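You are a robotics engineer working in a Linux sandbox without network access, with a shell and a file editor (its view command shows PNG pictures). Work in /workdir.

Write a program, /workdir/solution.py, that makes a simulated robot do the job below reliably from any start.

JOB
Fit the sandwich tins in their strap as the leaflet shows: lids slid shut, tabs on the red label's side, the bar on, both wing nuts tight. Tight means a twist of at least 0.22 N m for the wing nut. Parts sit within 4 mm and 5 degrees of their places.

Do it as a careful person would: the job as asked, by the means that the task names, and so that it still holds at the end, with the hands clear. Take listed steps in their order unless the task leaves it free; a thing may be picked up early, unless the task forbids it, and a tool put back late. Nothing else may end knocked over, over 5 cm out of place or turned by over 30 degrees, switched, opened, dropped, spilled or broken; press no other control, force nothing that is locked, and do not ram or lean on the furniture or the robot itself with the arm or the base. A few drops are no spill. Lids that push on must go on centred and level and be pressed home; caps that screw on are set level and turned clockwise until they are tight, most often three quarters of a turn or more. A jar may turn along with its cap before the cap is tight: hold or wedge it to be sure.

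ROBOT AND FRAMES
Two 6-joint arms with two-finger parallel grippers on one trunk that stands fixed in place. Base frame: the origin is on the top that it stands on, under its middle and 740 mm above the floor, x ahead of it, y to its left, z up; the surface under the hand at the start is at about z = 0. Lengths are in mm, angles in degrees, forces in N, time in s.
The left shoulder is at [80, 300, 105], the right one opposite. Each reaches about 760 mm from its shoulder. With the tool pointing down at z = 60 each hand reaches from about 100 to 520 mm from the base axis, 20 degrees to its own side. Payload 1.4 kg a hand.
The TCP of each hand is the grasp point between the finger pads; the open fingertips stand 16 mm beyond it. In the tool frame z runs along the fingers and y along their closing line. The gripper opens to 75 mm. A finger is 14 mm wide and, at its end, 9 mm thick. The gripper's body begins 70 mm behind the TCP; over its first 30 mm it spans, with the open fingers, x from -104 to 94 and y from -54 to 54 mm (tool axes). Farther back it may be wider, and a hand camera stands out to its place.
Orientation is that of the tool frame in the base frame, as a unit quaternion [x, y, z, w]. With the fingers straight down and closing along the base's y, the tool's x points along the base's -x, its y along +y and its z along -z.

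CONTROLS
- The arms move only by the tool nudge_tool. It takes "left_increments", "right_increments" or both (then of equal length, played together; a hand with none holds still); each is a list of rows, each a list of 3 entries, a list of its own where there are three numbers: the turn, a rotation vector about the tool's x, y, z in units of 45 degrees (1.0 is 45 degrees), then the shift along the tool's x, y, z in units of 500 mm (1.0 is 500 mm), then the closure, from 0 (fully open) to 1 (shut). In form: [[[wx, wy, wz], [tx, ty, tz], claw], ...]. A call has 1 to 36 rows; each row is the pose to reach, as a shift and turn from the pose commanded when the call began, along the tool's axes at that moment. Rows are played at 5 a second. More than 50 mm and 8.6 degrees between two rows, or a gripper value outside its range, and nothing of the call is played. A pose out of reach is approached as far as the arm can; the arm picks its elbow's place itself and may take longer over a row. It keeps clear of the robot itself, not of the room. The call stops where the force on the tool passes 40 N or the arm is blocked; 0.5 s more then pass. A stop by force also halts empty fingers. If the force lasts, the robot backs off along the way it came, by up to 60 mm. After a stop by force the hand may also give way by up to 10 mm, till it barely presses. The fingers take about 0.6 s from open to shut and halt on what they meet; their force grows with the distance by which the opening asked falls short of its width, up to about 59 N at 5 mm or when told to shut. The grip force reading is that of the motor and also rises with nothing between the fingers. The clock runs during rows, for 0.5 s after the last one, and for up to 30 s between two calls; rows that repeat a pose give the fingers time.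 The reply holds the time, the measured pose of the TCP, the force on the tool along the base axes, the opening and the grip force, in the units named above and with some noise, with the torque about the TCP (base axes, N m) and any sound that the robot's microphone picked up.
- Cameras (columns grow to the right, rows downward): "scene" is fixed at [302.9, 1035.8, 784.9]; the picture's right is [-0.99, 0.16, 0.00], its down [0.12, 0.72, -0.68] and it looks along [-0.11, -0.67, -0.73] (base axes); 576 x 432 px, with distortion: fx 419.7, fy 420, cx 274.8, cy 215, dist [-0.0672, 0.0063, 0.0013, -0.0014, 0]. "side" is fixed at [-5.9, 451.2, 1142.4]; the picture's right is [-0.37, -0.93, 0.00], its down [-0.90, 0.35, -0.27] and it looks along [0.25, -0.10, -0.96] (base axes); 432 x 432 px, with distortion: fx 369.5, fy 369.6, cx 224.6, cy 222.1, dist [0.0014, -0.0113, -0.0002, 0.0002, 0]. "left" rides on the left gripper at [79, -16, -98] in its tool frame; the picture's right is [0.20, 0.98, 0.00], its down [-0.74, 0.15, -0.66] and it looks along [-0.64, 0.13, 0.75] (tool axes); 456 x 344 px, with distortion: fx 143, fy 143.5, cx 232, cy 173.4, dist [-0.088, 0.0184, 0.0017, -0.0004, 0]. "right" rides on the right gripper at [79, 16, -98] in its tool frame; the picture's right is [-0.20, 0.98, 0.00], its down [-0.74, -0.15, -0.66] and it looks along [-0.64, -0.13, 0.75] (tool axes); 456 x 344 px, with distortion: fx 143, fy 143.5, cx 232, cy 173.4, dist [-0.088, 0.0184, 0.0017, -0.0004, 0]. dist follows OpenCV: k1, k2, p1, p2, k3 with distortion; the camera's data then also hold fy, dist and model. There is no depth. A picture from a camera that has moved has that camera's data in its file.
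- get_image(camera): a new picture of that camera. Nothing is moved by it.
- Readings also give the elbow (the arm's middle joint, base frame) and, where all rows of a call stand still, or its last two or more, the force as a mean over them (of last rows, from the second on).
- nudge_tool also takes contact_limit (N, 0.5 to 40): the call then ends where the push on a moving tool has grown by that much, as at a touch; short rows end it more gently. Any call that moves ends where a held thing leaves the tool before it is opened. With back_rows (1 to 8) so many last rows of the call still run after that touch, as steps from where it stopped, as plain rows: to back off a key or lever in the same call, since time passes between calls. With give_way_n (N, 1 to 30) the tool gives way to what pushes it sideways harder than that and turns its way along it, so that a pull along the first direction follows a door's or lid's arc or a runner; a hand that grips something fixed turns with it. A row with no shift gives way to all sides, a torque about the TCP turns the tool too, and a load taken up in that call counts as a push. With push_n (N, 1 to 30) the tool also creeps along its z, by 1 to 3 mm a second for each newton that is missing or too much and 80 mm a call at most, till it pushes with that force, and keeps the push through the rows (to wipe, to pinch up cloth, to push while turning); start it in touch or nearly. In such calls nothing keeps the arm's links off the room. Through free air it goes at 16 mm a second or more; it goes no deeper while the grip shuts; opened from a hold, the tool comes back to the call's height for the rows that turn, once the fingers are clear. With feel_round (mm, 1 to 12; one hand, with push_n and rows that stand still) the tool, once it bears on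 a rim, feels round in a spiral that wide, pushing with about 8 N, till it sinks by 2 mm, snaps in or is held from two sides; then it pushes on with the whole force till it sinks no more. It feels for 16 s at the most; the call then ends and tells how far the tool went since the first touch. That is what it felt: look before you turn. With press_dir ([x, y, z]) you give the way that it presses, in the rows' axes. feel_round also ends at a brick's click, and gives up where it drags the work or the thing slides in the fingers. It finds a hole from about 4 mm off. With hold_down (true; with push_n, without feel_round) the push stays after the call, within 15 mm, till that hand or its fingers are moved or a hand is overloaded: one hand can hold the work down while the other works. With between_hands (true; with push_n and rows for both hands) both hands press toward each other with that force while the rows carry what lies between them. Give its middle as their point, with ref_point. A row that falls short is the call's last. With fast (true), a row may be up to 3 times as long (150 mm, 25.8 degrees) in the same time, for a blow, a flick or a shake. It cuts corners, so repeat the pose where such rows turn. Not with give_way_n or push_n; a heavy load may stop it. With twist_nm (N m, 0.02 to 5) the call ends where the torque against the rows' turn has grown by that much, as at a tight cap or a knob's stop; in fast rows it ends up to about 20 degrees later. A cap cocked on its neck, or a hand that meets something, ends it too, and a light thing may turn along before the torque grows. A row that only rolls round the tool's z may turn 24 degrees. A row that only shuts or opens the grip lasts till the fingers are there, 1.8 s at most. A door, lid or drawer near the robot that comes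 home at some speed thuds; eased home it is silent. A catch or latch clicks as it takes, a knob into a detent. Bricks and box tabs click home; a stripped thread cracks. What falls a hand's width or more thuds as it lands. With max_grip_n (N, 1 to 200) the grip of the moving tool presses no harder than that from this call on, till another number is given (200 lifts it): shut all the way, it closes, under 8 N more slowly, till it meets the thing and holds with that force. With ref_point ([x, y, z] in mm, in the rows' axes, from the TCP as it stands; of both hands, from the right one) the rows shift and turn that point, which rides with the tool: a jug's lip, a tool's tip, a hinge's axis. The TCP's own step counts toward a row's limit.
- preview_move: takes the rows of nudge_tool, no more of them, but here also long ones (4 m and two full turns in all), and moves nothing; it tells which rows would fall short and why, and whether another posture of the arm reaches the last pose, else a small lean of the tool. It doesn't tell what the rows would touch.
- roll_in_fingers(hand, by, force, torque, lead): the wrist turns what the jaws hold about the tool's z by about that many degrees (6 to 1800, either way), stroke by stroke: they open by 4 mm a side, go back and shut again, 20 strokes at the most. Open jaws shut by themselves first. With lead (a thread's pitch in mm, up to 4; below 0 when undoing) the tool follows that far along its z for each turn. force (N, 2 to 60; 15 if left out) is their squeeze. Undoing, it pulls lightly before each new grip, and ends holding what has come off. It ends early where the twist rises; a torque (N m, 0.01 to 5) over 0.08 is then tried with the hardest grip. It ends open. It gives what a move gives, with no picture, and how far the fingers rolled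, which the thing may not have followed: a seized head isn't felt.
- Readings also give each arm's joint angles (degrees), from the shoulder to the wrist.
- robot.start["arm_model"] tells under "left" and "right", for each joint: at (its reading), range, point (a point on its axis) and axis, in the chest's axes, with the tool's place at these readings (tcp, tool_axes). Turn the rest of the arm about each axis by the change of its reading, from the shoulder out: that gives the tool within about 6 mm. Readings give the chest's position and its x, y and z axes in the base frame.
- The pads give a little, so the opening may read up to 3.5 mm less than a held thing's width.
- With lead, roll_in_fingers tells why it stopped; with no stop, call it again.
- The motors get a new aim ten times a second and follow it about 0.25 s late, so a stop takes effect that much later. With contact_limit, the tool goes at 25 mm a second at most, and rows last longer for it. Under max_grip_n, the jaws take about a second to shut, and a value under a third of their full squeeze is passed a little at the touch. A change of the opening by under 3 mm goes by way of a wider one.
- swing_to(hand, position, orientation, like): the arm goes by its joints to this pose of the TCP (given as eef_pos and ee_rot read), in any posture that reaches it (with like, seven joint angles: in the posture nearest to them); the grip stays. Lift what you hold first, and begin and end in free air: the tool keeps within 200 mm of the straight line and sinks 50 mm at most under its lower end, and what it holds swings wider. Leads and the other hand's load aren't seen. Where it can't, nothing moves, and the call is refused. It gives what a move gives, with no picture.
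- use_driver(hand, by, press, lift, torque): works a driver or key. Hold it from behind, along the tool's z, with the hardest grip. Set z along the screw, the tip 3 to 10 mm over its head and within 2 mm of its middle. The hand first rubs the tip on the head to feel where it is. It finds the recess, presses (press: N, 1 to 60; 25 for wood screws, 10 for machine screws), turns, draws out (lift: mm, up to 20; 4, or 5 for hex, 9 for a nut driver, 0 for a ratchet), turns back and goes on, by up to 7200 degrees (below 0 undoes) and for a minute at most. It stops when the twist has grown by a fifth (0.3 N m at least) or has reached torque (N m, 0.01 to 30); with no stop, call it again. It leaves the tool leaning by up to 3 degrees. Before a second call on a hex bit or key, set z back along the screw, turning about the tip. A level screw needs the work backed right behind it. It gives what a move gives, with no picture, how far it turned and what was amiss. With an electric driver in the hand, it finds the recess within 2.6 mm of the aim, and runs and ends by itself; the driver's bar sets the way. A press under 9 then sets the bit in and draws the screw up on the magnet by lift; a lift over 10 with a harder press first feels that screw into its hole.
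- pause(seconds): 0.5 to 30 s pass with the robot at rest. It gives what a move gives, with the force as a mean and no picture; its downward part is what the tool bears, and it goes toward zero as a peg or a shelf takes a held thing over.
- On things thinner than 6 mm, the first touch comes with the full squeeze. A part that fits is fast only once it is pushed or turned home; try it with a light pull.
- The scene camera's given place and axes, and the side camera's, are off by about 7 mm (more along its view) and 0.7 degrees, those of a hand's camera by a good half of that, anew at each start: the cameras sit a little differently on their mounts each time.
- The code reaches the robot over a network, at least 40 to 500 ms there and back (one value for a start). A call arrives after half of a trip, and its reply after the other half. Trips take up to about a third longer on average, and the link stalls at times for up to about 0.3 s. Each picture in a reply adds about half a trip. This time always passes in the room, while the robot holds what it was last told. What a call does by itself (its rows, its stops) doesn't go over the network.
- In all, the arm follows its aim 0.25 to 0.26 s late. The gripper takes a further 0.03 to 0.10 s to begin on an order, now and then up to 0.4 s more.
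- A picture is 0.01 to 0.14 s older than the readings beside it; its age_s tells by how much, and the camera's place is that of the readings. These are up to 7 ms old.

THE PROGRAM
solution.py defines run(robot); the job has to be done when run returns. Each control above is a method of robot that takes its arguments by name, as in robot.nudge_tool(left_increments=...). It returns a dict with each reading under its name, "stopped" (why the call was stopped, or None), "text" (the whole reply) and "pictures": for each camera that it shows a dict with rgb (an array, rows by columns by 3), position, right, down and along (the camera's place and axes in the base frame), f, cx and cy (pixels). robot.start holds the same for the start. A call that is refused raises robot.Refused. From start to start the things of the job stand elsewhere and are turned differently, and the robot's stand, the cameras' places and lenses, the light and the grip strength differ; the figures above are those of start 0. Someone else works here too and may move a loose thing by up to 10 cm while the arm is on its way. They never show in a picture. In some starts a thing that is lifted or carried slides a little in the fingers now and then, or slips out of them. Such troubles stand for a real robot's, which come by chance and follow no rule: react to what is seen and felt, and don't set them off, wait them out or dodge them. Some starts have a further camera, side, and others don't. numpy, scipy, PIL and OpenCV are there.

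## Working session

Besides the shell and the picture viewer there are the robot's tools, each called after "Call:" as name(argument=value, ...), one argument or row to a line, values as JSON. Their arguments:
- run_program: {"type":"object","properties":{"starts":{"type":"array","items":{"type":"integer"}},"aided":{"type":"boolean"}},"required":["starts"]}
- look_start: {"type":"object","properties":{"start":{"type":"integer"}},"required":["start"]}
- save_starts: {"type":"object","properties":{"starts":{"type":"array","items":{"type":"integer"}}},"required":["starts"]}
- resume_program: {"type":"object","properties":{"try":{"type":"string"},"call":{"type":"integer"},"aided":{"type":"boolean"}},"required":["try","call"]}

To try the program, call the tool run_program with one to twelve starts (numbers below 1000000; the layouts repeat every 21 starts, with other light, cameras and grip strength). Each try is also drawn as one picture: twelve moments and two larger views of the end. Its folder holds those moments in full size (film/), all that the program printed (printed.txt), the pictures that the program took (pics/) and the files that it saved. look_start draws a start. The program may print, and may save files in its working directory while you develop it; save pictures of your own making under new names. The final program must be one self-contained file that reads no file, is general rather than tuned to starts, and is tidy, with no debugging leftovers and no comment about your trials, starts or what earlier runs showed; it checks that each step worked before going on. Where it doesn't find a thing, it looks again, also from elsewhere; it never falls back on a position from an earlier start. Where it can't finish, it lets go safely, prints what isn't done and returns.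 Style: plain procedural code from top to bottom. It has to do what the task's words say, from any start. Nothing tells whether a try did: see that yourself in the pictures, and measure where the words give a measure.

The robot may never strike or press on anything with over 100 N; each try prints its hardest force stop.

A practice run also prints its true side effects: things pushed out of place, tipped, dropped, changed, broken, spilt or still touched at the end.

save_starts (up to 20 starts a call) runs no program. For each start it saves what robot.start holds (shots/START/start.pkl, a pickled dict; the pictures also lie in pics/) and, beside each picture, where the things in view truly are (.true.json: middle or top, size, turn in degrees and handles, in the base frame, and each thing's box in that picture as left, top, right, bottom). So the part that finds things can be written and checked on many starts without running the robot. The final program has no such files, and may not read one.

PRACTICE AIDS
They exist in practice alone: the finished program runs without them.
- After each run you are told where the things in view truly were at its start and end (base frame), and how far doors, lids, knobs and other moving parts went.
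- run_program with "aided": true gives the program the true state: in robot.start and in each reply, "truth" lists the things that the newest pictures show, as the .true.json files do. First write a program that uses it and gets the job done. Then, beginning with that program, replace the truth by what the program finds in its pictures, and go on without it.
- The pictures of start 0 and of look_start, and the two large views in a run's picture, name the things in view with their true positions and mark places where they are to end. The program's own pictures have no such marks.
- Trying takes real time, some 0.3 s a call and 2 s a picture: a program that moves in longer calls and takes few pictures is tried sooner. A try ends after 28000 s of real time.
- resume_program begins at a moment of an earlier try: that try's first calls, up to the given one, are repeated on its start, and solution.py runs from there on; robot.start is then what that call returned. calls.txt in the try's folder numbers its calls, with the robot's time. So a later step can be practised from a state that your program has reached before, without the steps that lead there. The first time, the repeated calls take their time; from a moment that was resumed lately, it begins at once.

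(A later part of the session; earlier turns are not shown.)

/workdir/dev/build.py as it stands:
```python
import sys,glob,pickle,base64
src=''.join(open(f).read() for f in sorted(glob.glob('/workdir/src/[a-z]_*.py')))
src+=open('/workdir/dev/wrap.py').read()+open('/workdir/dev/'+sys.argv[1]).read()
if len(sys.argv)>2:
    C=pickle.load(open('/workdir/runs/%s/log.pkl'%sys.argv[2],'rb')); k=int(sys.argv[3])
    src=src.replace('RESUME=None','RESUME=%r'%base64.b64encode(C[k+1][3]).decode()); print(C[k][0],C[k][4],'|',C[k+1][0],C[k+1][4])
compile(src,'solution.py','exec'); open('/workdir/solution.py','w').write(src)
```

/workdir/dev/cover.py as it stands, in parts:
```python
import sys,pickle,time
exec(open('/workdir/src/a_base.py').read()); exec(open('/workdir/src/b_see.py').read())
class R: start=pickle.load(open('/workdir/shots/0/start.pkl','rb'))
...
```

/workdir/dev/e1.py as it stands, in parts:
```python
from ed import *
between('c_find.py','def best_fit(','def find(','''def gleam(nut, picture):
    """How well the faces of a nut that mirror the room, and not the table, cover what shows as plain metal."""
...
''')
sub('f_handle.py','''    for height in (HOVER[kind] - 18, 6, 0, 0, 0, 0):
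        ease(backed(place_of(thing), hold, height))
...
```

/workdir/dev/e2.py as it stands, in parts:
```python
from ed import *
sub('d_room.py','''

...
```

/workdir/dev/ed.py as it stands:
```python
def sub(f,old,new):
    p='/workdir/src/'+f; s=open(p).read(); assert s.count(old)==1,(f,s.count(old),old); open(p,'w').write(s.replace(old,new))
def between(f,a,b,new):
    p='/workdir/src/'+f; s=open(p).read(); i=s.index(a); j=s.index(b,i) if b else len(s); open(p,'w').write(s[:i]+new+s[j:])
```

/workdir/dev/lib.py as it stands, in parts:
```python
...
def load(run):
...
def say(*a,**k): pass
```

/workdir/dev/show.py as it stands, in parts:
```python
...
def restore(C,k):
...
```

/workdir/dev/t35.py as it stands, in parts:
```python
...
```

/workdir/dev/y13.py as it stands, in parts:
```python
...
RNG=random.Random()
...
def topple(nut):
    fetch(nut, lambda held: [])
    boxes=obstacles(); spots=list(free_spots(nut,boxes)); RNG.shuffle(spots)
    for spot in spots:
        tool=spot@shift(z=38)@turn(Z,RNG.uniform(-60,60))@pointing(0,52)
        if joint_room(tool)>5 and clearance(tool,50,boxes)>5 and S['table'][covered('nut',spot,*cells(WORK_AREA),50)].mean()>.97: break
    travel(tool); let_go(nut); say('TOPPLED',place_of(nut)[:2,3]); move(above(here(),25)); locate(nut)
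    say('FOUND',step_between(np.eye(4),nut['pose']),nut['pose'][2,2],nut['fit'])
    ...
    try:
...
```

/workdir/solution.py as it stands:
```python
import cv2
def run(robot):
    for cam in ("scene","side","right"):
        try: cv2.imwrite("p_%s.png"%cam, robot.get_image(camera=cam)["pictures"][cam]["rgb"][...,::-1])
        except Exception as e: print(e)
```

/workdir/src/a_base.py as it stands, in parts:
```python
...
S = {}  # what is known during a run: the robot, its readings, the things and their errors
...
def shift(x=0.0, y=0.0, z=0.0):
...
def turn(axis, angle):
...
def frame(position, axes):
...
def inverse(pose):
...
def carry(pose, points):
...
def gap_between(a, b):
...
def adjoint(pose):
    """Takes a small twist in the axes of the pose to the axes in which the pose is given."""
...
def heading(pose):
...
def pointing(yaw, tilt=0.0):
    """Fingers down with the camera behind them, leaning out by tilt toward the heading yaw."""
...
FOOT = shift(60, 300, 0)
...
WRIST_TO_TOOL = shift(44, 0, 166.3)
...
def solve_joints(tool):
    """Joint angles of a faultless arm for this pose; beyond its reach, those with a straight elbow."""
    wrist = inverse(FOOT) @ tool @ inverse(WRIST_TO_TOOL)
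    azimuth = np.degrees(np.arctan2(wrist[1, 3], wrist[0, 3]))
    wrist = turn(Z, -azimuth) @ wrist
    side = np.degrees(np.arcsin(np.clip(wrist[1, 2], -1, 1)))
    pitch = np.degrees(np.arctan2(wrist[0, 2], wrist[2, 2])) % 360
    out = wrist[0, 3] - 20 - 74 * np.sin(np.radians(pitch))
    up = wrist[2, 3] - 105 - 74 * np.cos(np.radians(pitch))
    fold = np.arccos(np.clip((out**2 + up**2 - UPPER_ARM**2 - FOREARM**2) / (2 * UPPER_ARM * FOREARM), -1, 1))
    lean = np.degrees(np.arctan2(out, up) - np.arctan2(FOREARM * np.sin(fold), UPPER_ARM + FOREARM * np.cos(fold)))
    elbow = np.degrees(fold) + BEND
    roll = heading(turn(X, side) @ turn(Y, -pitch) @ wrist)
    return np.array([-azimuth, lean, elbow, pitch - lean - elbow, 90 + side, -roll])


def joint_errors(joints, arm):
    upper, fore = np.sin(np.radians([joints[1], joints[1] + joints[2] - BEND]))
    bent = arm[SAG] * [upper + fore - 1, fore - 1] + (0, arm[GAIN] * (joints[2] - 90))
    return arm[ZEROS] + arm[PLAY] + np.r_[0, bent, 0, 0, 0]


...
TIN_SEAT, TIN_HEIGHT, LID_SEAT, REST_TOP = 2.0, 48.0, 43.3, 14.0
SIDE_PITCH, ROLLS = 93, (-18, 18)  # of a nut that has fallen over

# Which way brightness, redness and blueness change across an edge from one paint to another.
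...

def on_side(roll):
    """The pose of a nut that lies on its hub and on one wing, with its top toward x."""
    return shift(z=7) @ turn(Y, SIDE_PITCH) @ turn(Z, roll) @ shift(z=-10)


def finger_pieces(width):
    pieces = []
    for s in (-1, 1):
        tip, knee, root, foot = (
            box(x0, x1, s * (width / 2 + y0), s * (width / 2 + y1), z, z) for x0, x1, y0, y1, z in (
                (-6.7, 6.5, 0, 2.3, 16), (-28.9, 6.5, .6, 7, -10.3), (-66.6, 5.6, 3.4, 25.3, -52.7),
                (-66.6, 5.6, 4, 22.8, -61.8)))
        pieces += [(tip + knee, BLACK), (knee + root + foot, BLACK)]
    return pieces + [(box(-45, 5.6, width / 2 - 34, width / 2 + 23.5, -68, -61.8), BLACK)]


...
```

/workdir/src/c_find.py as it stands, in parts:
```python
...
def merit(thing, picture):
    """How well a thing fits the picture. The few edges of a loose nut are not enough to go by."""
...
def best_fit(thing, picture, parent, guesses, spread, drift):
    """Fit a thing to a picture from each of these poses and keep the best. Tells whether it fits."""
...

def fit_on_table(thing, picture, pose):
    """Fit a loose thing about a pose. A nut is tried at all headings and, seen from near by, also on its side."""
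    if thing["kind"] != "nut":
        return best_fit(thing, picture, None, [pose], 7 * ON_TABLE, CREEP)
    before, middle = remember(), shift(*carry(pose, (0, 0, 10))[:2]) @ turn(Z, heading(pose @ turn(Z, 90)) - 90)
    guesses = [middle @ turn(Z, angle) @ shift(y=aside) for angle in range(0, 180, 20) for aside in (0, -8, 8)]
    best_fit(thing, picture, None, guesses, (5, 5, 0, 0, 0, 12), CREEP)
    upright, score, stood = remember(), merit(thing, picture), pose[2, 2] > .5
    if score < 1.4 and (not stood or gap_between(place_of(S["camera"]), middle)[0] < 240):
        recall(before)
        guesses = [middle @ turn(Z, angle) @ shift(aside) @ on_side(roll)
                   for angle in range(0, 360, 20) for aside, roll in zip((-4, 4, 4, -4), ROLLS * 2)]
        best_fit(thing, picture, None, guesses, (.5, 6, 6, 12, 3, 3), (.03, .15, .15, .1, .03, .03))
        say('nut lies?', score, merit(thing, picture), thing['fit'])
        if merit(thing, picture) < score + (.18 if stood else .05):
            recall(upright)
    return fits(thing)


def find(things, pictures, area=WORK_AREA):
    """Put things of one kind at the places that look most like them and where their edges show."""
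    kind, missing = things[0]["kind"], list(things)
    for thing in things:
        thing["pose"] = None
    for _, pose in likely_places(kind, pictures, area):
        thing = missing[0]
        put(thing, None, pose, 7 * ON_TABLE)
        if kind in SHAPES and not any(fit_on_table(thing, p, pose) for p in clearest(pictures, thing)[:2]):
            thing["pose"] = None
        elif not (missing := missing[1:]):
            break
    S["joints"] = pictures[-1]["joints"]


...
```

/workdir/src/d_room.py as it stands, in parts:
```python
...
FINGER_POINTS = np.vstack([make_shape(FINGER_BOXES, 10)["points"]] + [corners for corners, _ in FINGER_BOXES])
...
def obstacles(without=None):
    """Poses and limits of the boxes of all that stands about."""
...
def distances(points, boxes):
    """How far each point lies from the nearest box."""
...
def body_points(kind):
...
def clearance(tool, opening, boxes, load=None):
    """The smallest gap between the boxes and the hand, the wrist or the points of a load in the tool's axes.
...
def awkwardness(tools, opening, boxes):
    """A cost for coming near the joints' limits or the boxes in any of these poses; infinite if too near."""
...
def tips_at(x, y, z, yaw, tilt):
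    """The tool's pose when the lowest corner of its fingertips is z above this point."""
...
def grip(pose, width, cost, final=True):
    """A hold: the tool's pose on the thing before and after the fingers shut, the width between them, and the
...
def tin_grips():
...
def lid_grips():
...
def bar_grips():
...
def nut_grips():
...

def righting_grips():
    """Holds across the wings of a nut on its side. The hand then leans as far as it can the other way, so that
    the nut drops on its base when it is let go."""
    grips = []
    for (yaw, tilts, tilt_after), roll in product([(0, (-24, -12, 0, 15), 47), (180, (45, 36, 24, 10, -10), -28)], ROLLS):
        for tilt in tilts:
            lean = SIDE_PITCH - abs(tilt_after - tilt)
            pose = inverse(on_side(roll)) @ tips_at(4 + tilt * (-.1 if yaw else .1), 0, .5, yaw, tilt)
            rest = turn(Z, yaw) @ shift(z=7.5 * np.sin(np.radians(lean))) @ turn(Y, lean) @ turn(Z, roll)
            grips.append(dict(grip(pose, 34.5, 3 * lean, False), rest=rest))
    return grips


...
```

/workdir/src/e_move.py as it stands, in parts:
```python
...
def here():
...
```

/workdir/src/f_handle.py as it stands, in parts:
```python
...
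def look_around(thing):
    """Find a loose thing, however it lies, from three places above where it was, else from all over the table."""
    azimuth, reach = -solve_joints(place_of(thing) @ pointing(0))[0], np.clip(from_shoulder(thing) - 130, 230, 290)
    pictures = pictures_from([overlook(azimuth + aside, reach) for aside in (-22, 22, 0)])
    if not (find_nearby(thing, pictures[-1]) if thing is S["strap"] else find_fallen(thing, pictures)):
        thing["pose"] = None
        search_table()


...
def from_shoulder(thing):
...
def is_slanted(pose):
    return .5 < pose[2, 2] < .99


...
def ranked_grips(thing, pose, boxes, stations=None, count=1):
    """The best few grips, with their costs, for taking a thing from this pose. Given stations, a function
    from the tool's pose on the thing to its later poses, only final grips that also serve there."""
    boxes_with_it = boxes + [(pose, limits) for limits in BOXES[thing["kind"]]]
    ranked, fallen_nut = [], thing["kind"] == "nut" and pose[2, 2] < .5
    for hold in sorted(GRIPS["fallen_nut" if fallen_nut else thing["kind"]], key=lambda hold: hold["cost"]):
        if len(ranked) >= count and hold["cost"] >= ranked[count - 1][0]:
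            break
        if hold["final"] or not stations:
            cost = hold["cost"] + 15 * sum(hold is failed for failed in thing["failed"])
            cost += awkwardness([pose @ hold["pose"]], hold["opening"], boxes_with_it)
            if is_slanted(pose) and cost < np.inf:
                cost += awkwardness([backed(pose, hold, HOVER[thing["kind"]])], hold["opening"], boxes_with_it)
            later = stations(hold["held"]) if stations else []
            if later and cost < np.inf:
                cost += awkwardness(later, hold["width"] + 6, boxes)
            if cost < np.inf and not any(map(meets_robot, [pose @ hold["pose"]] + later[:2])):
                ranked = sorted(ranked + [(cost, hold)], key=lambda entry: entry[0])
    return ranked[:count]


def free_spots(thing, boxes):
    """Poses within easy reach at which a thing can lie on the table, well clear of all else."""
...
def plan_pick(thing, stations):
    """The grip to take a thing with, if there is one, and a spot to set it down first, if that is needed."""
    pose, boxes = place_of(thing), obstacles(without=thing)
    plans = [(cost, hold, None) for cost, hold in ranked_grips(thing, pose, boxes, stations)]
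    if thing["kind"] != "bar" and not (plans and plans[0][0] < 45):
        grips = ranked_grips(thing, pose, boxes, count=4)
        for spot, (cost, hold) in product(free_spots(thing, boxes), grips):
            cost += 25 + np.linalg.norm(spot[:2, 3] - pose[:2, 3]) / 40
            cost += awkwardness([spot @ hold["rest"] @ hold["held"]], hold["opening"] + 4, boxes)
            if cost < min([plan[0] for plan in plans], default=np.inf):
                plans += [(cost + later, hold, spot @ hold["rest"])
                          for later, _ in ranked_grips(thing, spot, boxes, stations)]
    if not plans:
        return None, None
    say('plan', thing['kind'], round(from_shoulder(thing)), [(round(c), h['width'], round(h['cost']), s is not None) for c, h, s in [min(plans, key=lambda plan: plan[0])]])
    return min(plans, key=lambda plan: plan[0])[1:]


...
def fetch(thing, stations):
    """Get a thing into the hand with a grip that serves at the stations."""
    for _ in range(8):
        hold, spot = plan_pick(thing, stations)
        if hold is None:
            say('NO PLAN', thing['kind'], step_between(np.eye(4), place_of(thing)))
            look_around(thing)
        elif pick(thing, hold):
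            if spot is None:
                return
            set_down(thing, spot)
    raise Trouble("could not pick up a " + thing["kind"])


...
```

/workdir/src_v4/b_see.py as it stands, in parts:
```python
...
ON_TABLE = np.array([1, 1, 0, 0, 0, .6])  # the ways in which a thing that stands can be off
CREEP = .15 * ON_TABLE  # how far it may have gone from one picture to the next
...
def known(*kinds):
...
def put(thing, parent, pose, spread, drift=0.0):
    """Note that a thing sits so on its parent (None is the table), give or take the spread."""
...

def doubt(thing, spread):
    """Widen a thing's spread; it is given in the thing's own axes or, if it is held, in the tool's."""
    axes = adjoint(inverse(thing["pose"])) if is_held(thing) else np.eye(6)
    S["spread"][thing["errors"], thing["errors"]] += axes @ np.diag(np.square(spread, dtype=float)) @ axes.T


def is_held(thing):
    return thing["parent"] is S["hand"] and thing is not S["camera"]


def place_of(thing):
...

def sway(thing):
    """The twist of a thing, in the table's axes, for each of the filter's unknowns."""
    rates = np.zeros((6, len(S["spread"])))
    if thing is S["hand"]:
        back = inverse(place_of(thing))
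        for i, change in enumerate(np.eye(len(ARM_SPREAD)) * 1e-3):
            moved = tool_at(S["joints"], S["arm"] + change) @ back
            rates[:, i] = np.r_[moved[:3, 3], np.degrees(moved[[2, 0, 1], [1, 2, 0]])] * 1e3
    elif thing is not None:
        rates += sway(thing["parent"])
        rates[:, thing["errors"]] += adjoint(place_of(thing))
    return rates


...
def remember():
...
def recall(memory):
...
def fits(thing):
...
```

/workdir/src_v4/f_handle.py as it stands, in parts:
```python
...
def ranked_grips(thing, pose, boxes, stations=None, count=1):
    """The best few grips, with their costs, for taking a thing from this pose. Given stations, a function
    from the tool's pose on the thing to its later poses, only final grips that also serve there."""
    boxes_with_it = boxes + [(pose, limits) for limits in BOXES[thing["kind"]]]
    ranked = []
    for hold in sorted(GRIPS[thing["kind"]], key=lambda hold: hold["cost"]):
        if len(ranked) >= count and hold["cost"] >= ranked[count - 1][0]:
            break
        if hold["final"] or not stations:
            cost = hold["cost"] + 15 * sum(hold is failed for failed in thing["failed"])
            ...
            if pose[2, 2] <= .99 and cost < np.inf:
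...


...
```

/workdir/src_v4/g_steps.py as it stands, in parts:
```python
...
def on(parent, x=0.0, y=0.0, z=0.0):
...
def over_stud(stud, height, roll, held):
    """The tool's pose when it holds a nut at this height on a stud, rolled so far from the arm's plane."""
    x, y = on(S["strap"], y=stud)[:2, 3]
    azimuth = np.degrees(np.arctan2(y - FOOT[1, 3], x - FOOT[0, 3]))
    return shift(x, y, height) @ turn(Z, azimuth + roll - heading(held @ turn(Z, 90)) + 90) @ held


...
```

```bash
cd /workdir/dev; cat > e3.py <<'E'
from ed import *
sub('a_base.py','''SIDE_PITCH, ROLLS = 93, (-18, 18)  # of a nut that has fallen over
''','''
# The ways in which a nut lies once it has fallen over, with its top toward x: on either wing or on both.
SIDES = [shift(z=height) @ turn(Y, pitch) @ turn(Z, roll) @ shift(z=-10)
         for height, pitch, roll in ((7, 93, -19), (7, 93, 19), (6.2, 117, 0))]
''')
between('a_base.py','def on_side(','def finger_pieces','')
between('b_see.py','def doubt(','def is_held','''def doubt(thing, spread):
    """Widen a thing's spread. It is given in the tool's axes if it is held, in the table's if it is loose,
    and else in its own."""
    pose = thing["pose"]
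    axes = adjoint(inverse(pose if is_held(thing) else np.eye(4) if thing["parent"] else frame((0, 0, 0), pose[:3, :3])))
    S["spread"][thing["errors"], thing["errors"]] += axes @ np.diag(np.square(spread, dtype=float)) @ axes.T


''')
sub('b_see.py','''def sway(''','''def is_toppled(pose):
    return pose[Z, Z] < .5


def sway(''')
between('c_find.py','def fit_on_table(','def find(','''def fit_on_table(thing, picture, pose):
    """Fit a loose thing about a pose. A nut is tried at all headings and, seen from near by, also on its side."""
    if thing["kind"] != "nut":
        return best_fit(thing, picture, None, [pose], 7 * ON_TABLE, CREEP)
    before, middle = remember(), shift(*carry(pose, (0, 0, 10))[:2]) @ turn(Z, heading(pose @ turn(Z, 90)) - 90)
    guesses = [middle @ turn(Z, angle) @ shift(y=aside) for angle in range(0, 180, 20) for aside in (0, -8, 8)]
    best_fit(thing, picture, None, guesses, (5, 5, 0, 0, 0, 12), CREEP)
    upright, score = remember(), merit(thing, picture)
    if score < 1.4 and (is_toppled(pose) or gap_between(place_of(S["camera"]), middle)[0] < 240):
        recall(before)
        guesses = [middle @ turn(Z, angle) @ shift(aside) @ side
                   for angle, aside, side in product(range(0, 360, 20), (-4, 4), SIDES)]
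        best_fit(thing, picture, None, guesses, (6, 6, 0, 0, 0, 12), CREEP)
        say('nut lies?', score, merit(thing, picture), thing['fit'], thing['pose'][2, :3])
        if merit(thing, picture) < score + (.05 if is_toppled(pose) else .18):
            recall(upright)
    return fits(thing)


''')
between('d_room.py','def righting_grips(',None,'''def righting_grips(side):
    """Holds across the wings of a nut that lies so. If the hand can then lean far enough the other way, the nut
    drops on its base when it is let go. Otherwise it is only laid down elsewhere."""
    grips = []
    for yaw, tilt in product((0, 180), (-24, -12, 0, 12, 24, 36, 42, 47)):
        pose = inverse(side) @ tips_at(4 + tilt * (-.1 if yaw else .1), 0, .5, yaw, tilt)
        grips.append(dict(grip(pose, 34.5, 250 + abs(tilt), False), rest=turn(Z, yaw) @ side))
        for tilt_after in (-43, -36, -28) if yaw else (50,):
            rest = pointing(0, tilt_after) @ inverse(pose)
            lean = np.degrees(np.arccos(rest[Z, Z]))
            points = np.vstack([body_points("nut"), carry(pose, FINGER_POINTS)])
            rest[:3, 3] = 0, 0, 1 - (points @ rest[Z, :3]).min()
            if lean < 30:
                grips.append(dict(grip(pose, 34.5, 2 * lean + 3 * rest[Z, 3], False), rest=rest))
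    return grips


GRIPS = dict(tin=tin_grips(), lid=lid_grips(), bar=bar_grips(), nut=nut_grips())
RIGHTING_GRIPS = [righting_grips(side) for side in SIDES]


def grips_for(kind, pose):
    if kind == "nut" and is_toppled(pose):
        return RIGHTING_GRIPS[np.argmax([side[Z, :3] @ pose[Z, :3] for side in SIDES])]
    return GRIPS[kind]
''')
sub('f_handle.py','''    ranked, fallen_nut = [], thing["kind"] == "nut" and pose[2, 2] < .5
    for hold in sorted(GRIPS["fallen_nut" if fallen_nut else thing["kind"]], key=lambda hold: hold["cost"]):''','''    ranked = []
    for hold in sorted(grips_for(thing["kind"], pose), key=lambda hold: hold["cost"]):''')
sub('f_handle.py','''        grips = ranked_grips(thing, pose, boxes, count=4)
        for spot, (cost, hold) in product(free_spots(thing, boxes), grips):
            cost += 25 + np.linalg.norm(spot[:2, 3] - pose[:2, 3]) / 40
            cost += awkwardness([spot @ hold["rest"] @ hold["held"]], hold["opening"] + 4, boxes)
            if cost < min([plan[0] for plan in plans], default=np.inf):
                plans += [(cost + later, hold, spot @ hold["rest"])
                          for later, _ in ranked_grips(thing, spot, boxes, stations)]
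''','''        grips = ranked_grips(thing, pose, boxes, count=4)
        for spot, (cost, hold) in product(free_spots(thing, boxes), grips):
            rest = spot @ hold["rest"]
            cost += 25 + np.linalg.norm(spot[:2, 3] - pose[:2, 3]) / 40
            cost += awkwardness([rest @ hold["held"]], hold["opening"] + 4, boxes)
            if cost < min([plan[0] for plan in plans], default=np.inf):
                again = ranked_grips(thing, rest, boxes) if is_toppled(rest) else ranked_grips(thing, spot, boxes, stations)
                plans += [(cost + later, hold, rest) for later, _ in again]
''')
sub('f_handle.py','''    azimuth, reach = -solve_joints(place_of(thing) @ pointing(0))[0], np.clip(from_shoulder(thing) - 130, 230, 290)
''','''    azimuth, reach = np.clip(azimuth_of(place_of(thing)), -45, 90), np.clip(from_shoulder(thing) - 130, 230, 290)
''')
sub('a_base.py','''def joint_errors(''','''def azimuth_of(pose):
    """The heading from the shoulder to a pose."""
    return np.degrees(np.arctan2(pose[Y, 3] - FOOT[Y, 3], pose[X, 3] - FOOT[X, 3]))


def joint_errors(''')
sub('a_base.py','''    wrist = inverse(FOOT) @ tool @ inverse(WRIST_TO_TOOL)
    azimuth = np.degrees(np.arctan2(wrist[1, 3], wrist[0, 3]))
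    wrist = turn(Z, -azimuth) @ wrist
''','''    wrist = tool @ inverse(WRIST_TO_TOOL)
    azimuth = azimuth_of(wrist)
    wrist = turn(Z, -azimuth) @ inverse(FOOT) @ wrist
''')
sub('g_steps.py','''    x, y = on(S["strap"], y=stud)[:2, 3]
    azimuth = np.degrees(np.arctan2(y - FOOT[1, 3], x - FOOT[0, 3]))
    return shift(x, y, height) @ turn(Z, azimuth + roll - heading(held @ turn(Z, 90)) + 90) @ held
''','''    foot = on(S["strap"], y=stud)
    return shift(*foot[:2, 3], height) @ turn(Z, azimuth_of(foot) + roll - heading(held @ turn(Z, 90)) + 90) @ held
''')
sub('f_handle.py','''    for _ in range(8):
        hold, spot = plan_pick''','''    for _ in range(12):
        hold, spot = plan_pick''')
sub('f_handle.py','return .5 < pose[2, 2] < .99','return not is_toppled(pose) and pose[Z, Z] < .99')
E
python e3.py; cat > t41.py <<'E'
from show import *
for G in RIGHTING_GRIPS[1:]:
    print([(round(h['cost']),round(np.degrees(np.arccos(h['rest'][2,2]))),round(h['rest'][2,3],1)) for h in G if h['cost']<250])
meets_robot=lambda tool: azimuth_of(tool)<-75 or np.linalg.norm(tool[:2,3]-FOOT[:2,3])<100
import random; random.seed(1)
for run in sys.argv[1:]:
    C=load(run); out=[]
    for k in [k for k,c in enumerate(C) if c[4].endswith('start_nut>bring>carry_low')]:
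        restore(C,k); n=[t for t in known('nut') if is_held(t)][0]; a=place_of(n)[:2,3]; restore(C,k+1); b=here()[:2,3]; n=[t for t in known('nut') if is_held(t)][0]
        for i in range(6):
            xy=a+(b-a)*random.random()+np.array([random.gauss(0,15),random.gauss(0,15)]); s=random.randrange(3)
            pose=shift(*xy)@turn(Z,random.uniform(0,360))@SIDES[s]; put(n,None,pose,ON_TABLE)
            gap=distances(carry(pose,body_points('nut')),obstacles(without=n)).min()
            if gap<0: continue
            t0=time.time(); hold,spot=plan_pick(n,lambda held:[over_stud(180,h,0,held) for h in (87,67)])
            out.append('%d/g%.0f:%s(%.0fs)'%(s,gap,'-' if hold is None else 'move' if hold['cost']>=250 else 'R',time.time()-t0))
    print(run,*out,flush=True)
E
export OMP_NUM_THREADS=1; (python t35.py 035_start2:83,86,89,92,104,107 035_start8:64,68,71,75,92,115 024_start135:459 022_start115:443 022_start125:365 024_start132:495,524,527 024_start129:403,583 024_start131:324,357 024_start139:514 > o1.txt &) ; timeout 500 python t41.py 022_start115 022_start117 022_start119 022_start121; cat o1.txt
```

```text
[(47, 19, np.float64(3.1)), (70, 26, np.float64(6.1)), (44, 14, np.float64(5.5)), (52, 21, np.float64(3.3)), (71, 29, np.float64(4.2)), (33, 8, np.float64(5.6)), (38, 15, np.float64(2.6)), (56, 23, np.float64(3.5)), (23, 3, np.float64(5.8)), (26, 10, np.float64(2.1)), (45, 18, np.float64(3.0))]
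[(75, 27, np.float64(6.9))]Traceback (most recent call last):
  File "/workdir/dev/t41.py", line 15, in <module>
    t0=time.time(); hold,spot=plan_pick(n,lambda held:[over_stud(180,h,0,held) for h in (87,67)])
                              ~~~~~~~~~^^^^^^^^^^^^^^^^^^^^^^^^^^^^^^^^^^^^^^^^^^^^^^^^^^^^^^^^^^
  File "/workdir/src/f_handle.py", line 179, in plan_pick
    grips = ranked_grips(thing, pose, boxes, count=4)
  File "/workdir/src/f_handle.py", line 158, in ranked_grips
    if cost < np.inf and not any(map(meets_robot, [pose @ hold["pose"]] + later[:2])):
                             ~~~^^^^^^^^^^^^^^^^^^^^^^^^^^^^^^^^^^^^^^^^^^^^^^^^^^^^^
  File "/workdir/src/e_move.py", line 134, in meets_robot
    text = S["robot"].preview_move(left_increments=rows_from(links(S["aim"])[3], poses, S["grip"]))["text"]
           ~^^^^^^^^^
KeyError: 'robot'
```

```bash
cd /workdir/dev; sed -i 's/^meets_robot=/import lib; lib.meets_robot=/' t41.py; export OMP_NUM_THREADS=1; timeout 560 python t41.py 022_start115 022_start117 022_start119 022_start121 | tail -n +3; cat o1.txt
```

```text
022_start115 1/g38:-(4s) 0/g55:move(18s) 0/g28:-(5s) 1/g52:-(5s)
022_start117 2/g63:move(13s) 0/g52:move(9s) 2/g69:move(6s) 0/g38:-(3s) 2/g62:move(9s) 2/g45:R(8s) 0/g109:R(6s) 1/g74:R(7s) 2/g86:move(10s) 2/g84:R(6s) 0/g18:R(6s) 0/g67:R(7s)
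022_start119 2/g76:move(8s) 2/g57:-(3s) 1/g15:R(8s) 0/g40:R(7s) 1/g2:move(15s) 0/g5:-(3s) 2/g8:-(3s) 2/g47:R(6s) 2/g12:R(7s)
022_start121 2/g41:move(13s) 2/g18:move(9s) 0/g2:-(2s) 0/g59:R(5s) 1/g48:-(2s) 1/g48:R(6s) 2/g62:-(2s) 0/g66:R(7s) 1/g34:R(7s) 2/g32:move(12s)
035_start2 83:L0.74(45,657,-108,0) 86:L0.77(43,656,-108,0) 89:L0.69(45,668,-113,-0) 92:L0.68(46,658,-104,0) 104:L0.77(43,658,-107,-0) 107:L0.75(45,659,-116,0)
035_start8 64:L0.66(53,697,-28,0) 68:L0.64(112,70,156,0) 71:L0.75(112,66,104,-19) 75:L0.71(117,65,98,0) 92:L0.72(141,83,116,-19) 115:L0.72(144,74,106,19)
024_start135 459:U0.62
022_start115 443:U0.61
022_start125 365:U0.56
024_start132 495:L0.79(175,437,-41,19) 524:L0.68(174,422,-103,-0) 527:L0.61(174,421,-101,-0)
024_start129 403:L0.59(155,162,-120,19) 583:L0.57(113,100,-93,-0)
024_start131 324:U0.70 357:U0.67
024_start139 514:U0.78
```

```bash
cd /workdir/dev; cat > e4.py <<'E'
from ed import *
between('d_room.py','def righting_grips(','GRIPS = dict','''def righting_grips(side):
    """Holds on a nut that lies so. Where the hand can lean far enough the other way afterwards, the nut drops
    on its base when it is let go. With the other holds it is only laid down elsewhere."""
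    grips = []
    for yaw, tilt in product((0, 180), (-24, -12, 0, 12, 24, 36, 42, 47)):
        tips = [inverse(side) @ tips_at(4 + tilt * (-.1 if yaw else .1), 0, .5, yaw + skew, tilt) for skew in (0, -20, 20)]
        along = inverse(side) @ tips_at(-4.5, 0, .5, yaw + 90, tilt)
        grips += [dict(grip(tips[0], 34.5, 250 + abs(tilt) + 30 * (pose is not tips[0]), False), pose=pose, opening=50,
                       rest=turn(Z, yaw) @ side) for pose in tips]
        grips.append(dict(grip(along, 12, 300 + abs(tilt), False), opening=40, rest=turn(Z, yaw) @ side))
        for tilt_after in (-43, -36, -28) if yaw else (50,):
            rest = pointing(0, tilt_after) @ inverse(tips[0])
            lean = np.degrees(np.arccos(rest[Z, Z]))
            points = np.vstack([body_points("nut"), carry(tips[0], FINGER_POINTS)])
            rest[:3, 3] = 0, 0, 1 - (points @ rest[Z, :3]).min()
            if lean < 30:
                grips.append(dict(grip(tips[0], 34.5, 2 * lean + 3 * rest[Z, 3], False), rest=rest))
    return grips


''')
E
python e4.py; export OMP_NUM_THREADS=1; sed -i "s/'move' if hold\['cost'\]>=250 else 'R'/'m%d'%hold['cost'] if hold['cost']>=250 else 'R'/; s/else 'm%d'%hold\['cost'\] if/else ('m%d'%hold['cost']) if/; s/time.time()-t0))/time.time()-t0)+('' if hold else str(xy.round())))/" t41.py; (timeout 560 python t41.py 022_start122 022_start123 022_start124  | tail -n +3 > o1.txt &) ; timeout 560 python t41.py 022_start115 022_start117 022_start119 022_start121 | tail -n +3; cat o1.txt
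```

```text
022_start115 1/g38:m312(7s) 0/g55:m250(18s) 0/g28:-(3s)[201. 295.] 1/g52:m280(24s)
022_start117 2/g63:m250(14s) 0/g52:m262(13s) 2/g69:m280(14s) 0/g38:m312(7s) 2/g62:m262(12s) 2/g45:R(7s) 0/g109:R(5s) 1/g74:R(6s) 2/g86:m250(11s) 2/g84:R(7s) 0/g18:R(6s) 0/g67:R(6s)
022_start119 2/g76:m262(19s) 2/g57:m304(15s) 1/g15:R(8s) 0/g40:R(8s) 1/g2:m250(24s) 0/g5:m300(19s) 2/g8:m300(12s) 2/g47:R(8s) 2/g12:R(7s)
022_start121 2/g41:m250(19s) 2/g18:m250(21s) 0/g2:-(3s)[392. 140.] 0/g59:R(5s) 1/g48:m280(19s) 1/g48:R(7s) 2/g62:m300(11s) 0/g66:R(6s) 1/g34:R(6s) 2/g32:m250(16s)
022_start122 1/g75:R(6s) 0/g66:-(3s)[ 96. 122.] 0/g77:m250(16s) 1/g50:m280(21s) 1/g27:m250(18s) 0/g13:m324(14s)
022_start123 2/g60:m250(17s) 0/g27:R(5s) 2/g62:R(7s) 0/g79:m262(22s) 0/g65:R(5s) 1/g64:R(5s) 2/g36:m250(16s) 2/g49:m262(16s)
022_start124 0/g29:R(6s) 0/g20:m300(6s) 2/g30:R(6s) 2/g36:m250(17s)
```

```bash
cd /workdir; python - <<'E'
s=open('dev/y13.py').read()
s=s.replace("tool=spot@shift(z=38)","if abs(azimuth_of(spot)-5)>70 or np.linalg.norm(spot[:2,3]-FOOT[:2,3])>360: continue\n        tool=spot@shift(z=38)")
s=s.replace("    for spot in spots:","    spots=[FOOT@turn(Z,RNG.uniform(-60,70))@shift(RNG.uniform(130,200)) for _ in range(4)]+spots\n    for spot in spots:")
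s=s.replace("@turn(Z,RNG.uniform(-60,60))@pointing(0,52)","@turn(Z,RNG.uniform(-100,100))@pointing(0,48)")
s=s.replace("clearance(tool,50,boxes)>5 and","clearance(tool,50,boxes)>5 and distances(spot[None,:3,3],boxes).min()>45 and not meets_robot(tool) and")
open('dev/y13.py','w').write(s)
E
python dev/build.py y13.py
```

```text
(no output)
```

Call:
run_program(
  starts=[2,5,8,10],
)

```text
start 2: the program ran to its end; ended at 600 s after 370 calls; force stops 0; side effects: none; picture: runs/037_start2/film.png
truly, at the start (base frame, mm): tin strap middle [313.0, 270.0, 39.0], turned -90.0 degrees; sandwich tin middle [264.0, 535.0, 24.0], turned -73.0 degrees; sliding lid middle [224.0, -5.0, 13.0], turned -93.0 degrees; sandwich tin middle [160.0, 652.0, 24.0], turned -99.0 degrees; sliding lid middle [172.0, -108.0, 13.0], turned -97.0 degrees; sandwich tin middle [415.0, 523.0, 24.0], turned -91.0 degrees; sliding lid middle [381.0, 4.0, 13.0], turned -95.0 degrees; sandwich tin middle [457.0, 652.0, 24.0], turned -78.0 degrees; sliding lid middle [473.0, -100.0, 13.0], turned -120.0 degrees; locking bar middle [441.0, 275.0, 18.0], turned -95.0 degrees; wing nut middle [119.0, 85.0, 11.0], turned -59.0 degrees; bar rest middle [441.0, 275.0, 7.0], turned -95.0 degrees; tin strap leaflet middle [608.0, 264.0, 133.0], turned -91.0 degrees
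truly, at the end (base frame, mm): tin strap middle [313.0, 270.0, 39.0], turned -90.0 degrees; sandwich tin middle [264.0, 535.0, 24.0], turned -73.0 degrees; sliding lid middle [224.0, -5.0, 13.0], turned -93.0 degrees; sandwich tin middle [160.0, 652.0, 24.0], turned -99.0 degrees; sliding lid middle [172.0, -108.0, 13.0], turned -97.0 degrees; sandwich tin middle [415.0, 523.0, 24.0], turned -91.0 degrees; sliding lid middle [381.0, 4.0, 13.0], turned -95.0 degrees; sandwich tin middle [457.0, 652.0, 24.0], turned -78.0 degrees; sliding lid middle [473.0, -100.0, 13.0], turned -120.0 degrees; locking bar middle [441.0, 275.0, 18.0], turned -95.0 degrees; wing nut middle [313.0, 450.0, 78.0], turned 120.0 degrees; wing nut middle [312.0, 90.0, 78.0], turned 48.0 degrees; bar rest middle [441.0, 275.0, 7.0], turned -95.0 degrees; tin strap leaflet middle [608.0, 264.0, 133.0], turned -91.0 degrees

start 5: the program ran to its end; ended at 832 s after 796 calls; force stops 0; side effects: none; picture: runs/037_start5/film.png
truly, at the start (base frame, mm): tin strap middle [306.0, 274.0, 39.0], turned -87.0 degrees; sandwich tin middle [222.0, 545.0, 24.0], turned -92.0 degrees; sliding lid middle [267.0, 2.0, 13.0], turned -102.0 degrees; sandwich tin middle [146.0, 650.0, 24.0], turned -78.0 degrees; sliding lid middle [268.0, -146.0, 13.0], turned -59.0 degrees; sandwich tin middle [384.0, 530.0, 24.0], turned -92.0 degrees; sliding lid middle [413.0, 10.0, 13.0], turned -91.0 degrees; sandwich tin middle [458.0, 665.0, 24.0], turned -85.0 degrees; sliding lid middle [464.0, -119.0, 13.0], turned -99.0 degrees; locking bar middle [432.0, 292.0, 18.0], turned -87.0 degrees; wing nut middle [112.0, 401.0, 11.0], turned -79.0 degrees; wing nut middle [183.0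, 148.0, 11.0], turned -43.0 degrees; bar rest middle [432.0, 292.0, 7.0], turned -87.0 degrees; tin strap leaflet middle [601.0, 288.0, 133.0], turned -83.0 degrees
truly, at the end (base frame, mm): tin strap middle [306.0, 275.0, 39.0], turned -87.0 degrees; sandwich tin middle [222.0, 545.0, 24.0], turned -92.0 degrees; sliding lid middle [267.0, 2.0, 13.0], turned -102.0 degrees; sandwich tin middle [146.0, 650.0, 24.0], turned -78.0 degrees; sliding lid middle [268.0, -146.0, 13.0], turned -59.0 degrees; sandwich tin middle [384.0, 530.0, 24.0], turned -92.0 degrees; sliding lid middle [413.0, 10.0, 13.0], turned -91.0 degrees; sandwich tin middle [458.0, 665.0, 24.0], turned -85.0 degrees; sliding lid middle [464.0, -119.0, 13.0], turned -99.0 degrees; locking bar middle [432.0, 292.0, 18.0], turned -87.0 degrees; wing nut middle [51.0, 647.0, 7.0], turned 92.0 degrees; wing nut middle [316.0, 95.0, 78.0], turned -127.0 degrees; bar rest middle [432.0, 292.0, 7.0], turned -87.0 degrees; tin strap leaflet middle [601.0, 288.0, 133.0], turned -83.0 degrees
could not pick up a nut

start 8: the program ran to its end; ended at 394 s after 216 calls; force stops 0; side effects: none; picture: runs/037_start8/film.png
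truly, at the start (base frame, mm): tin strap middle [335.0, 278.0, 39.0], turned -90.0 degrees; sandwich tin middle [265.0, 528.0, 24.0], turned -91.0 degrees; sliding lid middle [209.0, -9.0, 13.0], turned -85.0 degrees; sandwich tin middle [279.0, 644.0, 24.0], turned -73.0 degrees; sliding lid middle [230.0, -137.0, 13.0], turned -66.0 degrees; sandwich tin middle [396.0, 540.0, 24.0], turned -87.0 degrees; sliding lid middle [495.0, 6.0, 13.0], turned -96.0 degrees; sandwich tin middle [477.0, 642.0, 24.0], turned -72.0 degrees; sliding lid middle [388.0, -136.0, 13.0], turned -77.0 degrees; locking bar middle [450.0, 282.0, 18.0], turned -92.0 degrees; wing nut middle [192.0, 385.0, 11.0], turned -140.0 degrees; wing nut middle [167.0, 61.0, 11.0], turned -57.0 degrees; bar rest middle [450.0, 282.0, 7.0], turned -92.0 degrees; tin strap leaflet middle [603.0, 295.0, 133.0], turned -93.0 degrees
truly, at the end (base frame, mm): tin strap middle [335.0, 278.0, 39.0], turned -90.0 degrees; sandwich tin middle [264.0, 532.0, 24.0], turned -96.0 degrees; sliding lid middle [209.0, -9.0, 13.0], turned -85.0 degrees; sandwich tin middle [279.0, 644.0, 24.0], turned -73.0 degrees; sliding lid middle [230.0, -137.0, 13.0], turned -66.0 degrees; sandwich tin middle [396.0, 540.0, 24.0], turned -87.0 degrees; sliding lid middle [495.0, 6.0, 13.0], turned -96.0 degrees; sandwich tin middle [477.0, 642.0, 24.0], turned -72.0 degrees; sliding lid middle [388.0, -136.0, 13.0], turned -77.0 degrees; locking bar middle [450.0, 282.0, 18.0], turned -92.0 degrees; wing nut middle [335.0, 458.0, 78.0], turned -60.0 degrees; wing nut middle [335.0, 98.0, 78.0], turned 53.0 degrees; bar rest middle [450.0, 282.0, 7.0], turned -92.0 degrees; tin strap leaflet middle [603.0, 295.0,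 133.0], turned -93.0 degrees

start 10: the program ran to its end; ended at 607 s after 327 calls; force stops 0; side effects: none; picture: runs/037_start10/film.png
truly, at the start (base frame, mm): tin strap middle [299.0, 281.0, 39.0], turned -91.0 degrees; sandwich tin middle [217.0, 545.0, 24.0], turned -90.0 degrees; sliding lid middle [179.0, -2.0, 13.0], turned -90.0 degrees; sandwich tin middle [265.0, 656.0, 24.0], turned -100.0 degrees; sliding lid middle [180.0, -123.0, 13.0], turned -84.0 degrees; sandwich tin middle [348.0, 523.0, 24.0], turned -94.0 degrees; sliding lid middle [411.0, 0.0, 13.0], turned -84.0 degrees; sandwich tin middle [476.0, 631.0, 24.0], turned -92.0 degrees; sliding lid middle [385.0, -137.0, 13.0], turned -85.0 degrees; locking bar middle [420.0, 260.0, 18.0], turned -87.0 degrees; wing nut middle [158.0, 386.0, 11.0], turned -117.0 degrees; wing nut middle [173.0, 186.0, 11.0], turned -79.0 degrees; bar rest middle [420.0, 260.0, 7.0], turned -87.0 degrees; tin strap leaflet middle [583.0, 359.0, 133.0], turned -87.0 degrees
truly, at the end (base frame, mm): tin strap middle [299.0, 281.0, 39.0], turned -91.0 degrees; sandwich tin middle [217.0, 545.0, 24.0], turned -90.0 degrees; sliding lid middle [179.0, -2.0, 13.0], turned -90.0 degrees; sandwich tin middle [265.0, 656.0, 24.0], turned -100.0 degrees; sliding lid middle [180.0, -123.0, 13.0], turned -84.0 degrees; sandwich tin middle [348.0, 523.0, 24.0], turned -94.0 degrees; sliding lid middle [411.0, 0.0, 13.0], turned -84.0 degrees; sandwich tin middle [476.0, 631.0, 24.0], turned -92.0 degrees; sliding lid middle [385.0, -137.0, 13.0], turned -85.0 degrees; locking bar middle [420.0, 260.0, 18.0], turned -87.0 degrees; wing nut middle [303.0, 461.0, 78.0], turned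 121.0 degrees; wing nut middle [294.0, 101.0, 78.0], turned -130.0 degrees; bar rest middle [420.0, 260.0, 7.0], turned -87.0 degrees; tin strap leaflet middle [583.0, 359.0, 133.0], turned -87.0 degrees
```

```bash
cd /workdir/runs; cat > ../dev/N.sh <<'E'
cd /workdir/runs; grep -vE "preview|carry|NO LOW|SLIP\?|lower|regrip|strokes|  ! .*stopped in row$|REFIND nut None" $1/log.txt | sed 's/np.float64//g; s/array//; s/  */ /g; s/nut //; s/False//' | awk '/TOPPLED|DROP|LOST/{n++} n>=1' | awk '!(/lies/ && $4<0.9)' | cut -c1-100 | head -${2:-70} | tr '\n' '|' | sed 's/|/ | /g'; echo
E
for r in 037_start2 037_start5; do echo == $r; bash ../dev/N.sh $r 120; done
```

```text
== 037_start2
#42 TOPPLED [208.2 439.7] | #44 lies? 0.82 1.03 0.55 [-0.9 0. -0.5] | #44 FOUND [197. 455.9 10.7 31.6 113.7 -19.4] -0.45 0.55 | #44 plan 87 [(143, 3.8, 106, True)] | #48 lies? 1.03 0.98 0.62 [-0.9 -0.3 -0.1] | #55 grip [-0.4 0.4 -0.8 0.1 -0. -0.3] 0.83 [0.0, 1.3, 4.2] | #58 held 2.6 [ 0. -0. 0. 0. 0. 0.3] 0.84 | #65 plan 250 [(0, 35, 0, )] | #75 grip [ 0.5 -0.5 -0. -0. -0.2 0.2] 0.51 [0.3, 0.5, 1.5] | #78 held 33.5 [ 0.3 -0. 0.1 0. -0. 0.8] 0.63 | #80 TOPPLED [151. 550.6] | #82 lies? 0.57 1.31 0.47 [-0.9 0. -0.5] | #82 lies? 0.76 1.59 0.67 [-0.9 -0. -0.5] | #82 REFIND (([ -13.6, 0.2, 10.7, -146. , 18.9, 89.5]), (0.67)) | #82 FOUND [146.8 537.7 10.7 116.1 64.4 -71.2] -0.45 0.67 | #82 plan 208 [(381, 34.5, 250, True)] | #85 lies? 0.52 0.91 0.49 [-0.9 -0.3 -0.1] | #85 lies? 1.31 1.56 0.72 [-0.9 -0.3 -0.1] | #85 REFIND (([ 4.3, -14.2, -1.4, 163.5, 26. , 42.7]), (0.72)) | #85 replan 14.83 151.14 | #85 NO PLAN [186.9 445.8 7.5 -6.5 -94.8 -35.2] | #91 FALLEN [(0.06), (0.7), (0.62), (0.06)] [ 183.5 450.4 0. -0. -0. -178.9] | #91 plan 195 [(1, 35, 0, )] | #94 lies? 1.02 1.65 0.76 [-0.9 -0. -0.5] |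 #94 replan 12.34 119.19 | #94 plan 193 [(161, 34.5, 75, True)] | #97 lies? 0.95 1.41 0.68 [-0.9 -0.3 -0.1] | #97 replan 3.62 32.09 | #97 plan 194 [(68, 34.5, 39, True)] | #100 lies? 0.92 1.41 0.68 [-0.9 -0.3 -0.1] | #107 grip [-0.7 -0.1 -0.5 -0.2 0.1 -0.2] 0.52 [-1.6, -0.3, 1.7] | #110 LOST 2.8 | #113 lies? 1.08 0.92 0.53 [-0.9 -0.3 -0.1] | #113 plan 203 [(10, 35, 10, )] | #116 replan 7.74 39.49 | #116 plan 208 [(0, 35, 0, )] | #126 grip [ 0.9 0.3 -0.8 0. 0. 0. ] 0.75 [0.5, -0.7, 0.0] | #129 held 33.6 [ 0.1 -0. 0.1 0. -0.1 0.2] 0.69 | #132 LOST 0.0 | #135 REFIND (([-21.2, 48.2, 0. , 0. , 0. , 8.3]), (0.81)) | #135 AGAIN nut | #135 plan 185 [(0, 35, 0, )] | #145 grip [ 0.4 0.3 0.1 -0.2 0.2 0.4] 0.66 [0.5, -0.2, -0.3] | #148 held 33.5 [ 0.7 0. 0.2 -0. 0.3 -1.5] 0.73 | #158 plan 252 [(380, 34.5, 250, True)] | #161 lies? 0.97 1.6 0.75 [-0.9 0. -0.5] | #168 grip [-0.5 -0.1 -1.3 -0.1 -0.1 0.4] 0.7 [-0.3, -1.1, 3.3] | #171 held 33.6 [-0. -0. 0. 0. 0.1 0.6] 0.72 | #178 lies? 1.02 1.61 0.75 [-0.9 0. -0.5] | #178 plan 260 [(150, 34.5, 75, True)] | #181 lies? 0.9 1.6 0.71 [-0.9 0. -0.5] | #188 grip [-0.7 -0.3 -0.3 0.3 -0.2 0.1] 0.64 [0.1, 0.1, 0.9] | #191 held 31.8 [ 0. -0. 0.1 0.1 0.6 0.8] 0.68 | #198 lies? 1.28 1.19 0.57 [-0.9 0.3 -0.1] | #198 plan 252 [(0, 35, 0, )] | #208 grip [-0.1 1.1 -0.3 -0.1 0. -0.2] 0.52 [-0.3, -0.2, 0.5] | #211 held 33.7 [ 0.4 -0. 0.2 0.1 -0. -1. ] 0.66 | 
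== 037_start5
#44 TOPPLED [220.8 359.9] | #46 lies? 0.81 1.24 0.55 [-0.9 -0. -0.5] | #46 FOUND [206.4 369.8 10.7 26.1 114.7 -16. ] -0.45 0.55 | #46 plan 119 [(137, 3.8, 90, True)] | #50 lies? 1.13 1.09 0.58 [-0.9 -0.3 -0.1] | #50 replan 3.47 11.28 | #50 plan 123 [(99, 3.8, 70, True)] | #53 lies? 1.29 1.03 0.58 [-0.9 -0.3 -0.1] | #53 replan 4.4 10.59 | #53 plan 118 [(99, 3.8, 70, True)] | #56 lies? 1.19 1.15 0.59 [-0.9 -0.3 -0.1] | #63 grip [ 0.3 -0.2 -0.1 0. -0. 0.1] 0.44 [-0.6, 0.1, 0.7] | #66 held 2.5 [-0.1 0. -0.1 -0. -0.2 -0. ] 0.54 | #73 lies? 1.19 1.18 0.47 [-0.9 0. -0.5] | #73 lies? 1.19 1.14 0.47 [-0.9 0. -0.5] | #73 REFIND (([ 2. , 3.8, 0. , 0. , 0. , 170.1]), (0.53)) | #79 FALLEN [(0.78), (0.76), (0.71), (0.37)] [104.2 546.3 0. 0. 0. 79.8] | #79 plan 250 [(0, 35, 0, )] | #89 grip [ 0.7 0.6 -0.1 0.1 -0. 0. ] 0.62 [-0.2, 0.1, 0.3] | #92 held 33.8 [ 0.3 -0.1 0.2 0.1 -0.2 1.2] 0.7 | #93 ! topple>travel heard: thud stopped in row 14 (left hand): the held thing left the tool; the com | #95 TOPPLED [233.4 484.1] | #97 REFIND (([-80.2, 84.7, 0. , 0. , 0. , 165.1]), (0.6)) | #97 FOUND [ 117. 476.8 0. -0. -0. -144.7] 1.0 0.6 | #97 plan 162 [(413, 34.5, 280, True)] | #100 lies? 1.15 1.16 0.52 [-0.9 -0.3 -0.1] | #100 replan 12.36 117.98 | #100 plan 168 [(12, 35, 0, )] | #103 lies? 1.07 1.57 0.74 [-0.9 -0.3 -0.1] | #103 replan 11.23 134.58 | #103 plan 165 [(85, 34.5, 53, True)] | #106 lies? 0.93 1.49 0.71 [-0.9 -0.3 -0.1] | #113 grip [-0.3 1.2 -1.6 0.7 -0. 1. ] 0.54 [-2.1, 0.0, 0.3] | #116 held 33.3 [ 0.2 -0. 0.1 0. 0.2 2.4] 0.79 | #124 lies? 1.2 1.13 0.5 [-0.9 -0.3 -0.1] | #124 plan 255 [(39, 35, 0, )] | #136 grip [ 0.1 -1.1 0.2 0. -0.2 -0.3] 0.59 [-0.4, -0.6, -0.6] | #139 held 33.7 [ 0.2 -0.1 0.1 -0. -0.2 1.4] 0.63 | #155 plan 185 [(0, 35, 0, )] | #158 lies? 1.03 1.31 0.53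 [-0.9 0.3 -0.1] | #158 replan 18.83 156.11 | #158 plan 179 [(312, 34.5, 250, True)] | #161 lies? 1.1 1.48 0.65 [-0.9 -0.3 -0.1] | #161 replan 0.88 38.46 | #161 plan 179 [(312, 34.5, 250, True)] | #164 lies? 1.12 1.47 0.66 [-0.9 -0.3 -0.1] | #171 grip [ 0.1 0.5 -1.3 0. 0.1 -0.7] 0.54 [-0.7, -0.2, -1.3] | #174 held 33.6 [-0. -0. -0. 0.2 0.1 -1.8] 0.6 | #181 lies? 1.08 1.46 0.72 [-0.9 -0.3 -0.1] | #181 plan 351 [(64, 34.5, 39, True)] | #184 lies? 1.01 1.2 0.55 [-0.9 0. -0.5] | #184 replan 21.67 146.56 | #184 plan 358 [(377, 34.5, 250, True)] | #187 lies? 1.08 1.48 0.71 [-0.9 -0.3 -0.1] | #187 replan 21.42 150.45 | #187 plan 350 [(64, 34.5, 39, True)] | #190 lies? 0.78 1.12 0.6 [-0.9 -0. -0.5] | #190 replan 26.14 147.24 | #190 NO PLAN [ 45.4 640.8 10.7 -141.2 -28.6 -86.5] | #196 FALLEN [(0.74), (0.63), (0.32), (0.47)] [ 63.4 646.8 0. 0. 0. 45.8] | #196 plan 347 [(34, 35, 30, )] | #199 lies? 0.89 1.52 0.67 [-0.9 -0.3 -0.1] | #199 replan 10.62 135.97 | #199 plan 350 [(65, 34.5, 39, True)] | #202 lies? 0.77 1.01 0.52 [-0.9 -0. -0.5] | #202 lies? 1.03 1.11 0.54 [-0.9 -0.3 -0.1] | #208 FALLEN [(0.67), (0.66), (0.41), (0.42)] [ 65.6 641.6 0. 0. 0. 179.5] | #208 replan 12.22 94.58 | #208 plan 342 [(0, 35, 0, )] | #211 lies? 1.14 1.48 0.75 [-0.9 -0.3 -0.1] | #211 replan 10.86 95.06 | #211 plan 348 [(72, 34.5, 39, True)] | #214 lies? 0.79 0.99 0.52 [-0.9 -0. -0.5] | #214 lies? 0.71 1.13 0.54 [-0.9 -0.3 -0.1] | #214 REFIND (([ 0.5, -2.8, 8.9, -45.6, -15.7, -2.5]), (0.54)) | #220 FALLEN [(0.74), (0.64), (0.68), (0.43)] [ 64.3 652.1 0. 0. 0. 39.9] | #220 replan 10.35 137.88 | #220 plan 352 [(32, 35, 30, )] | #223 lies? 0.84 1.49 0.63 [-0.9 -0.3 -0.1] | #223 replan 9.74 139.09 | 
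```

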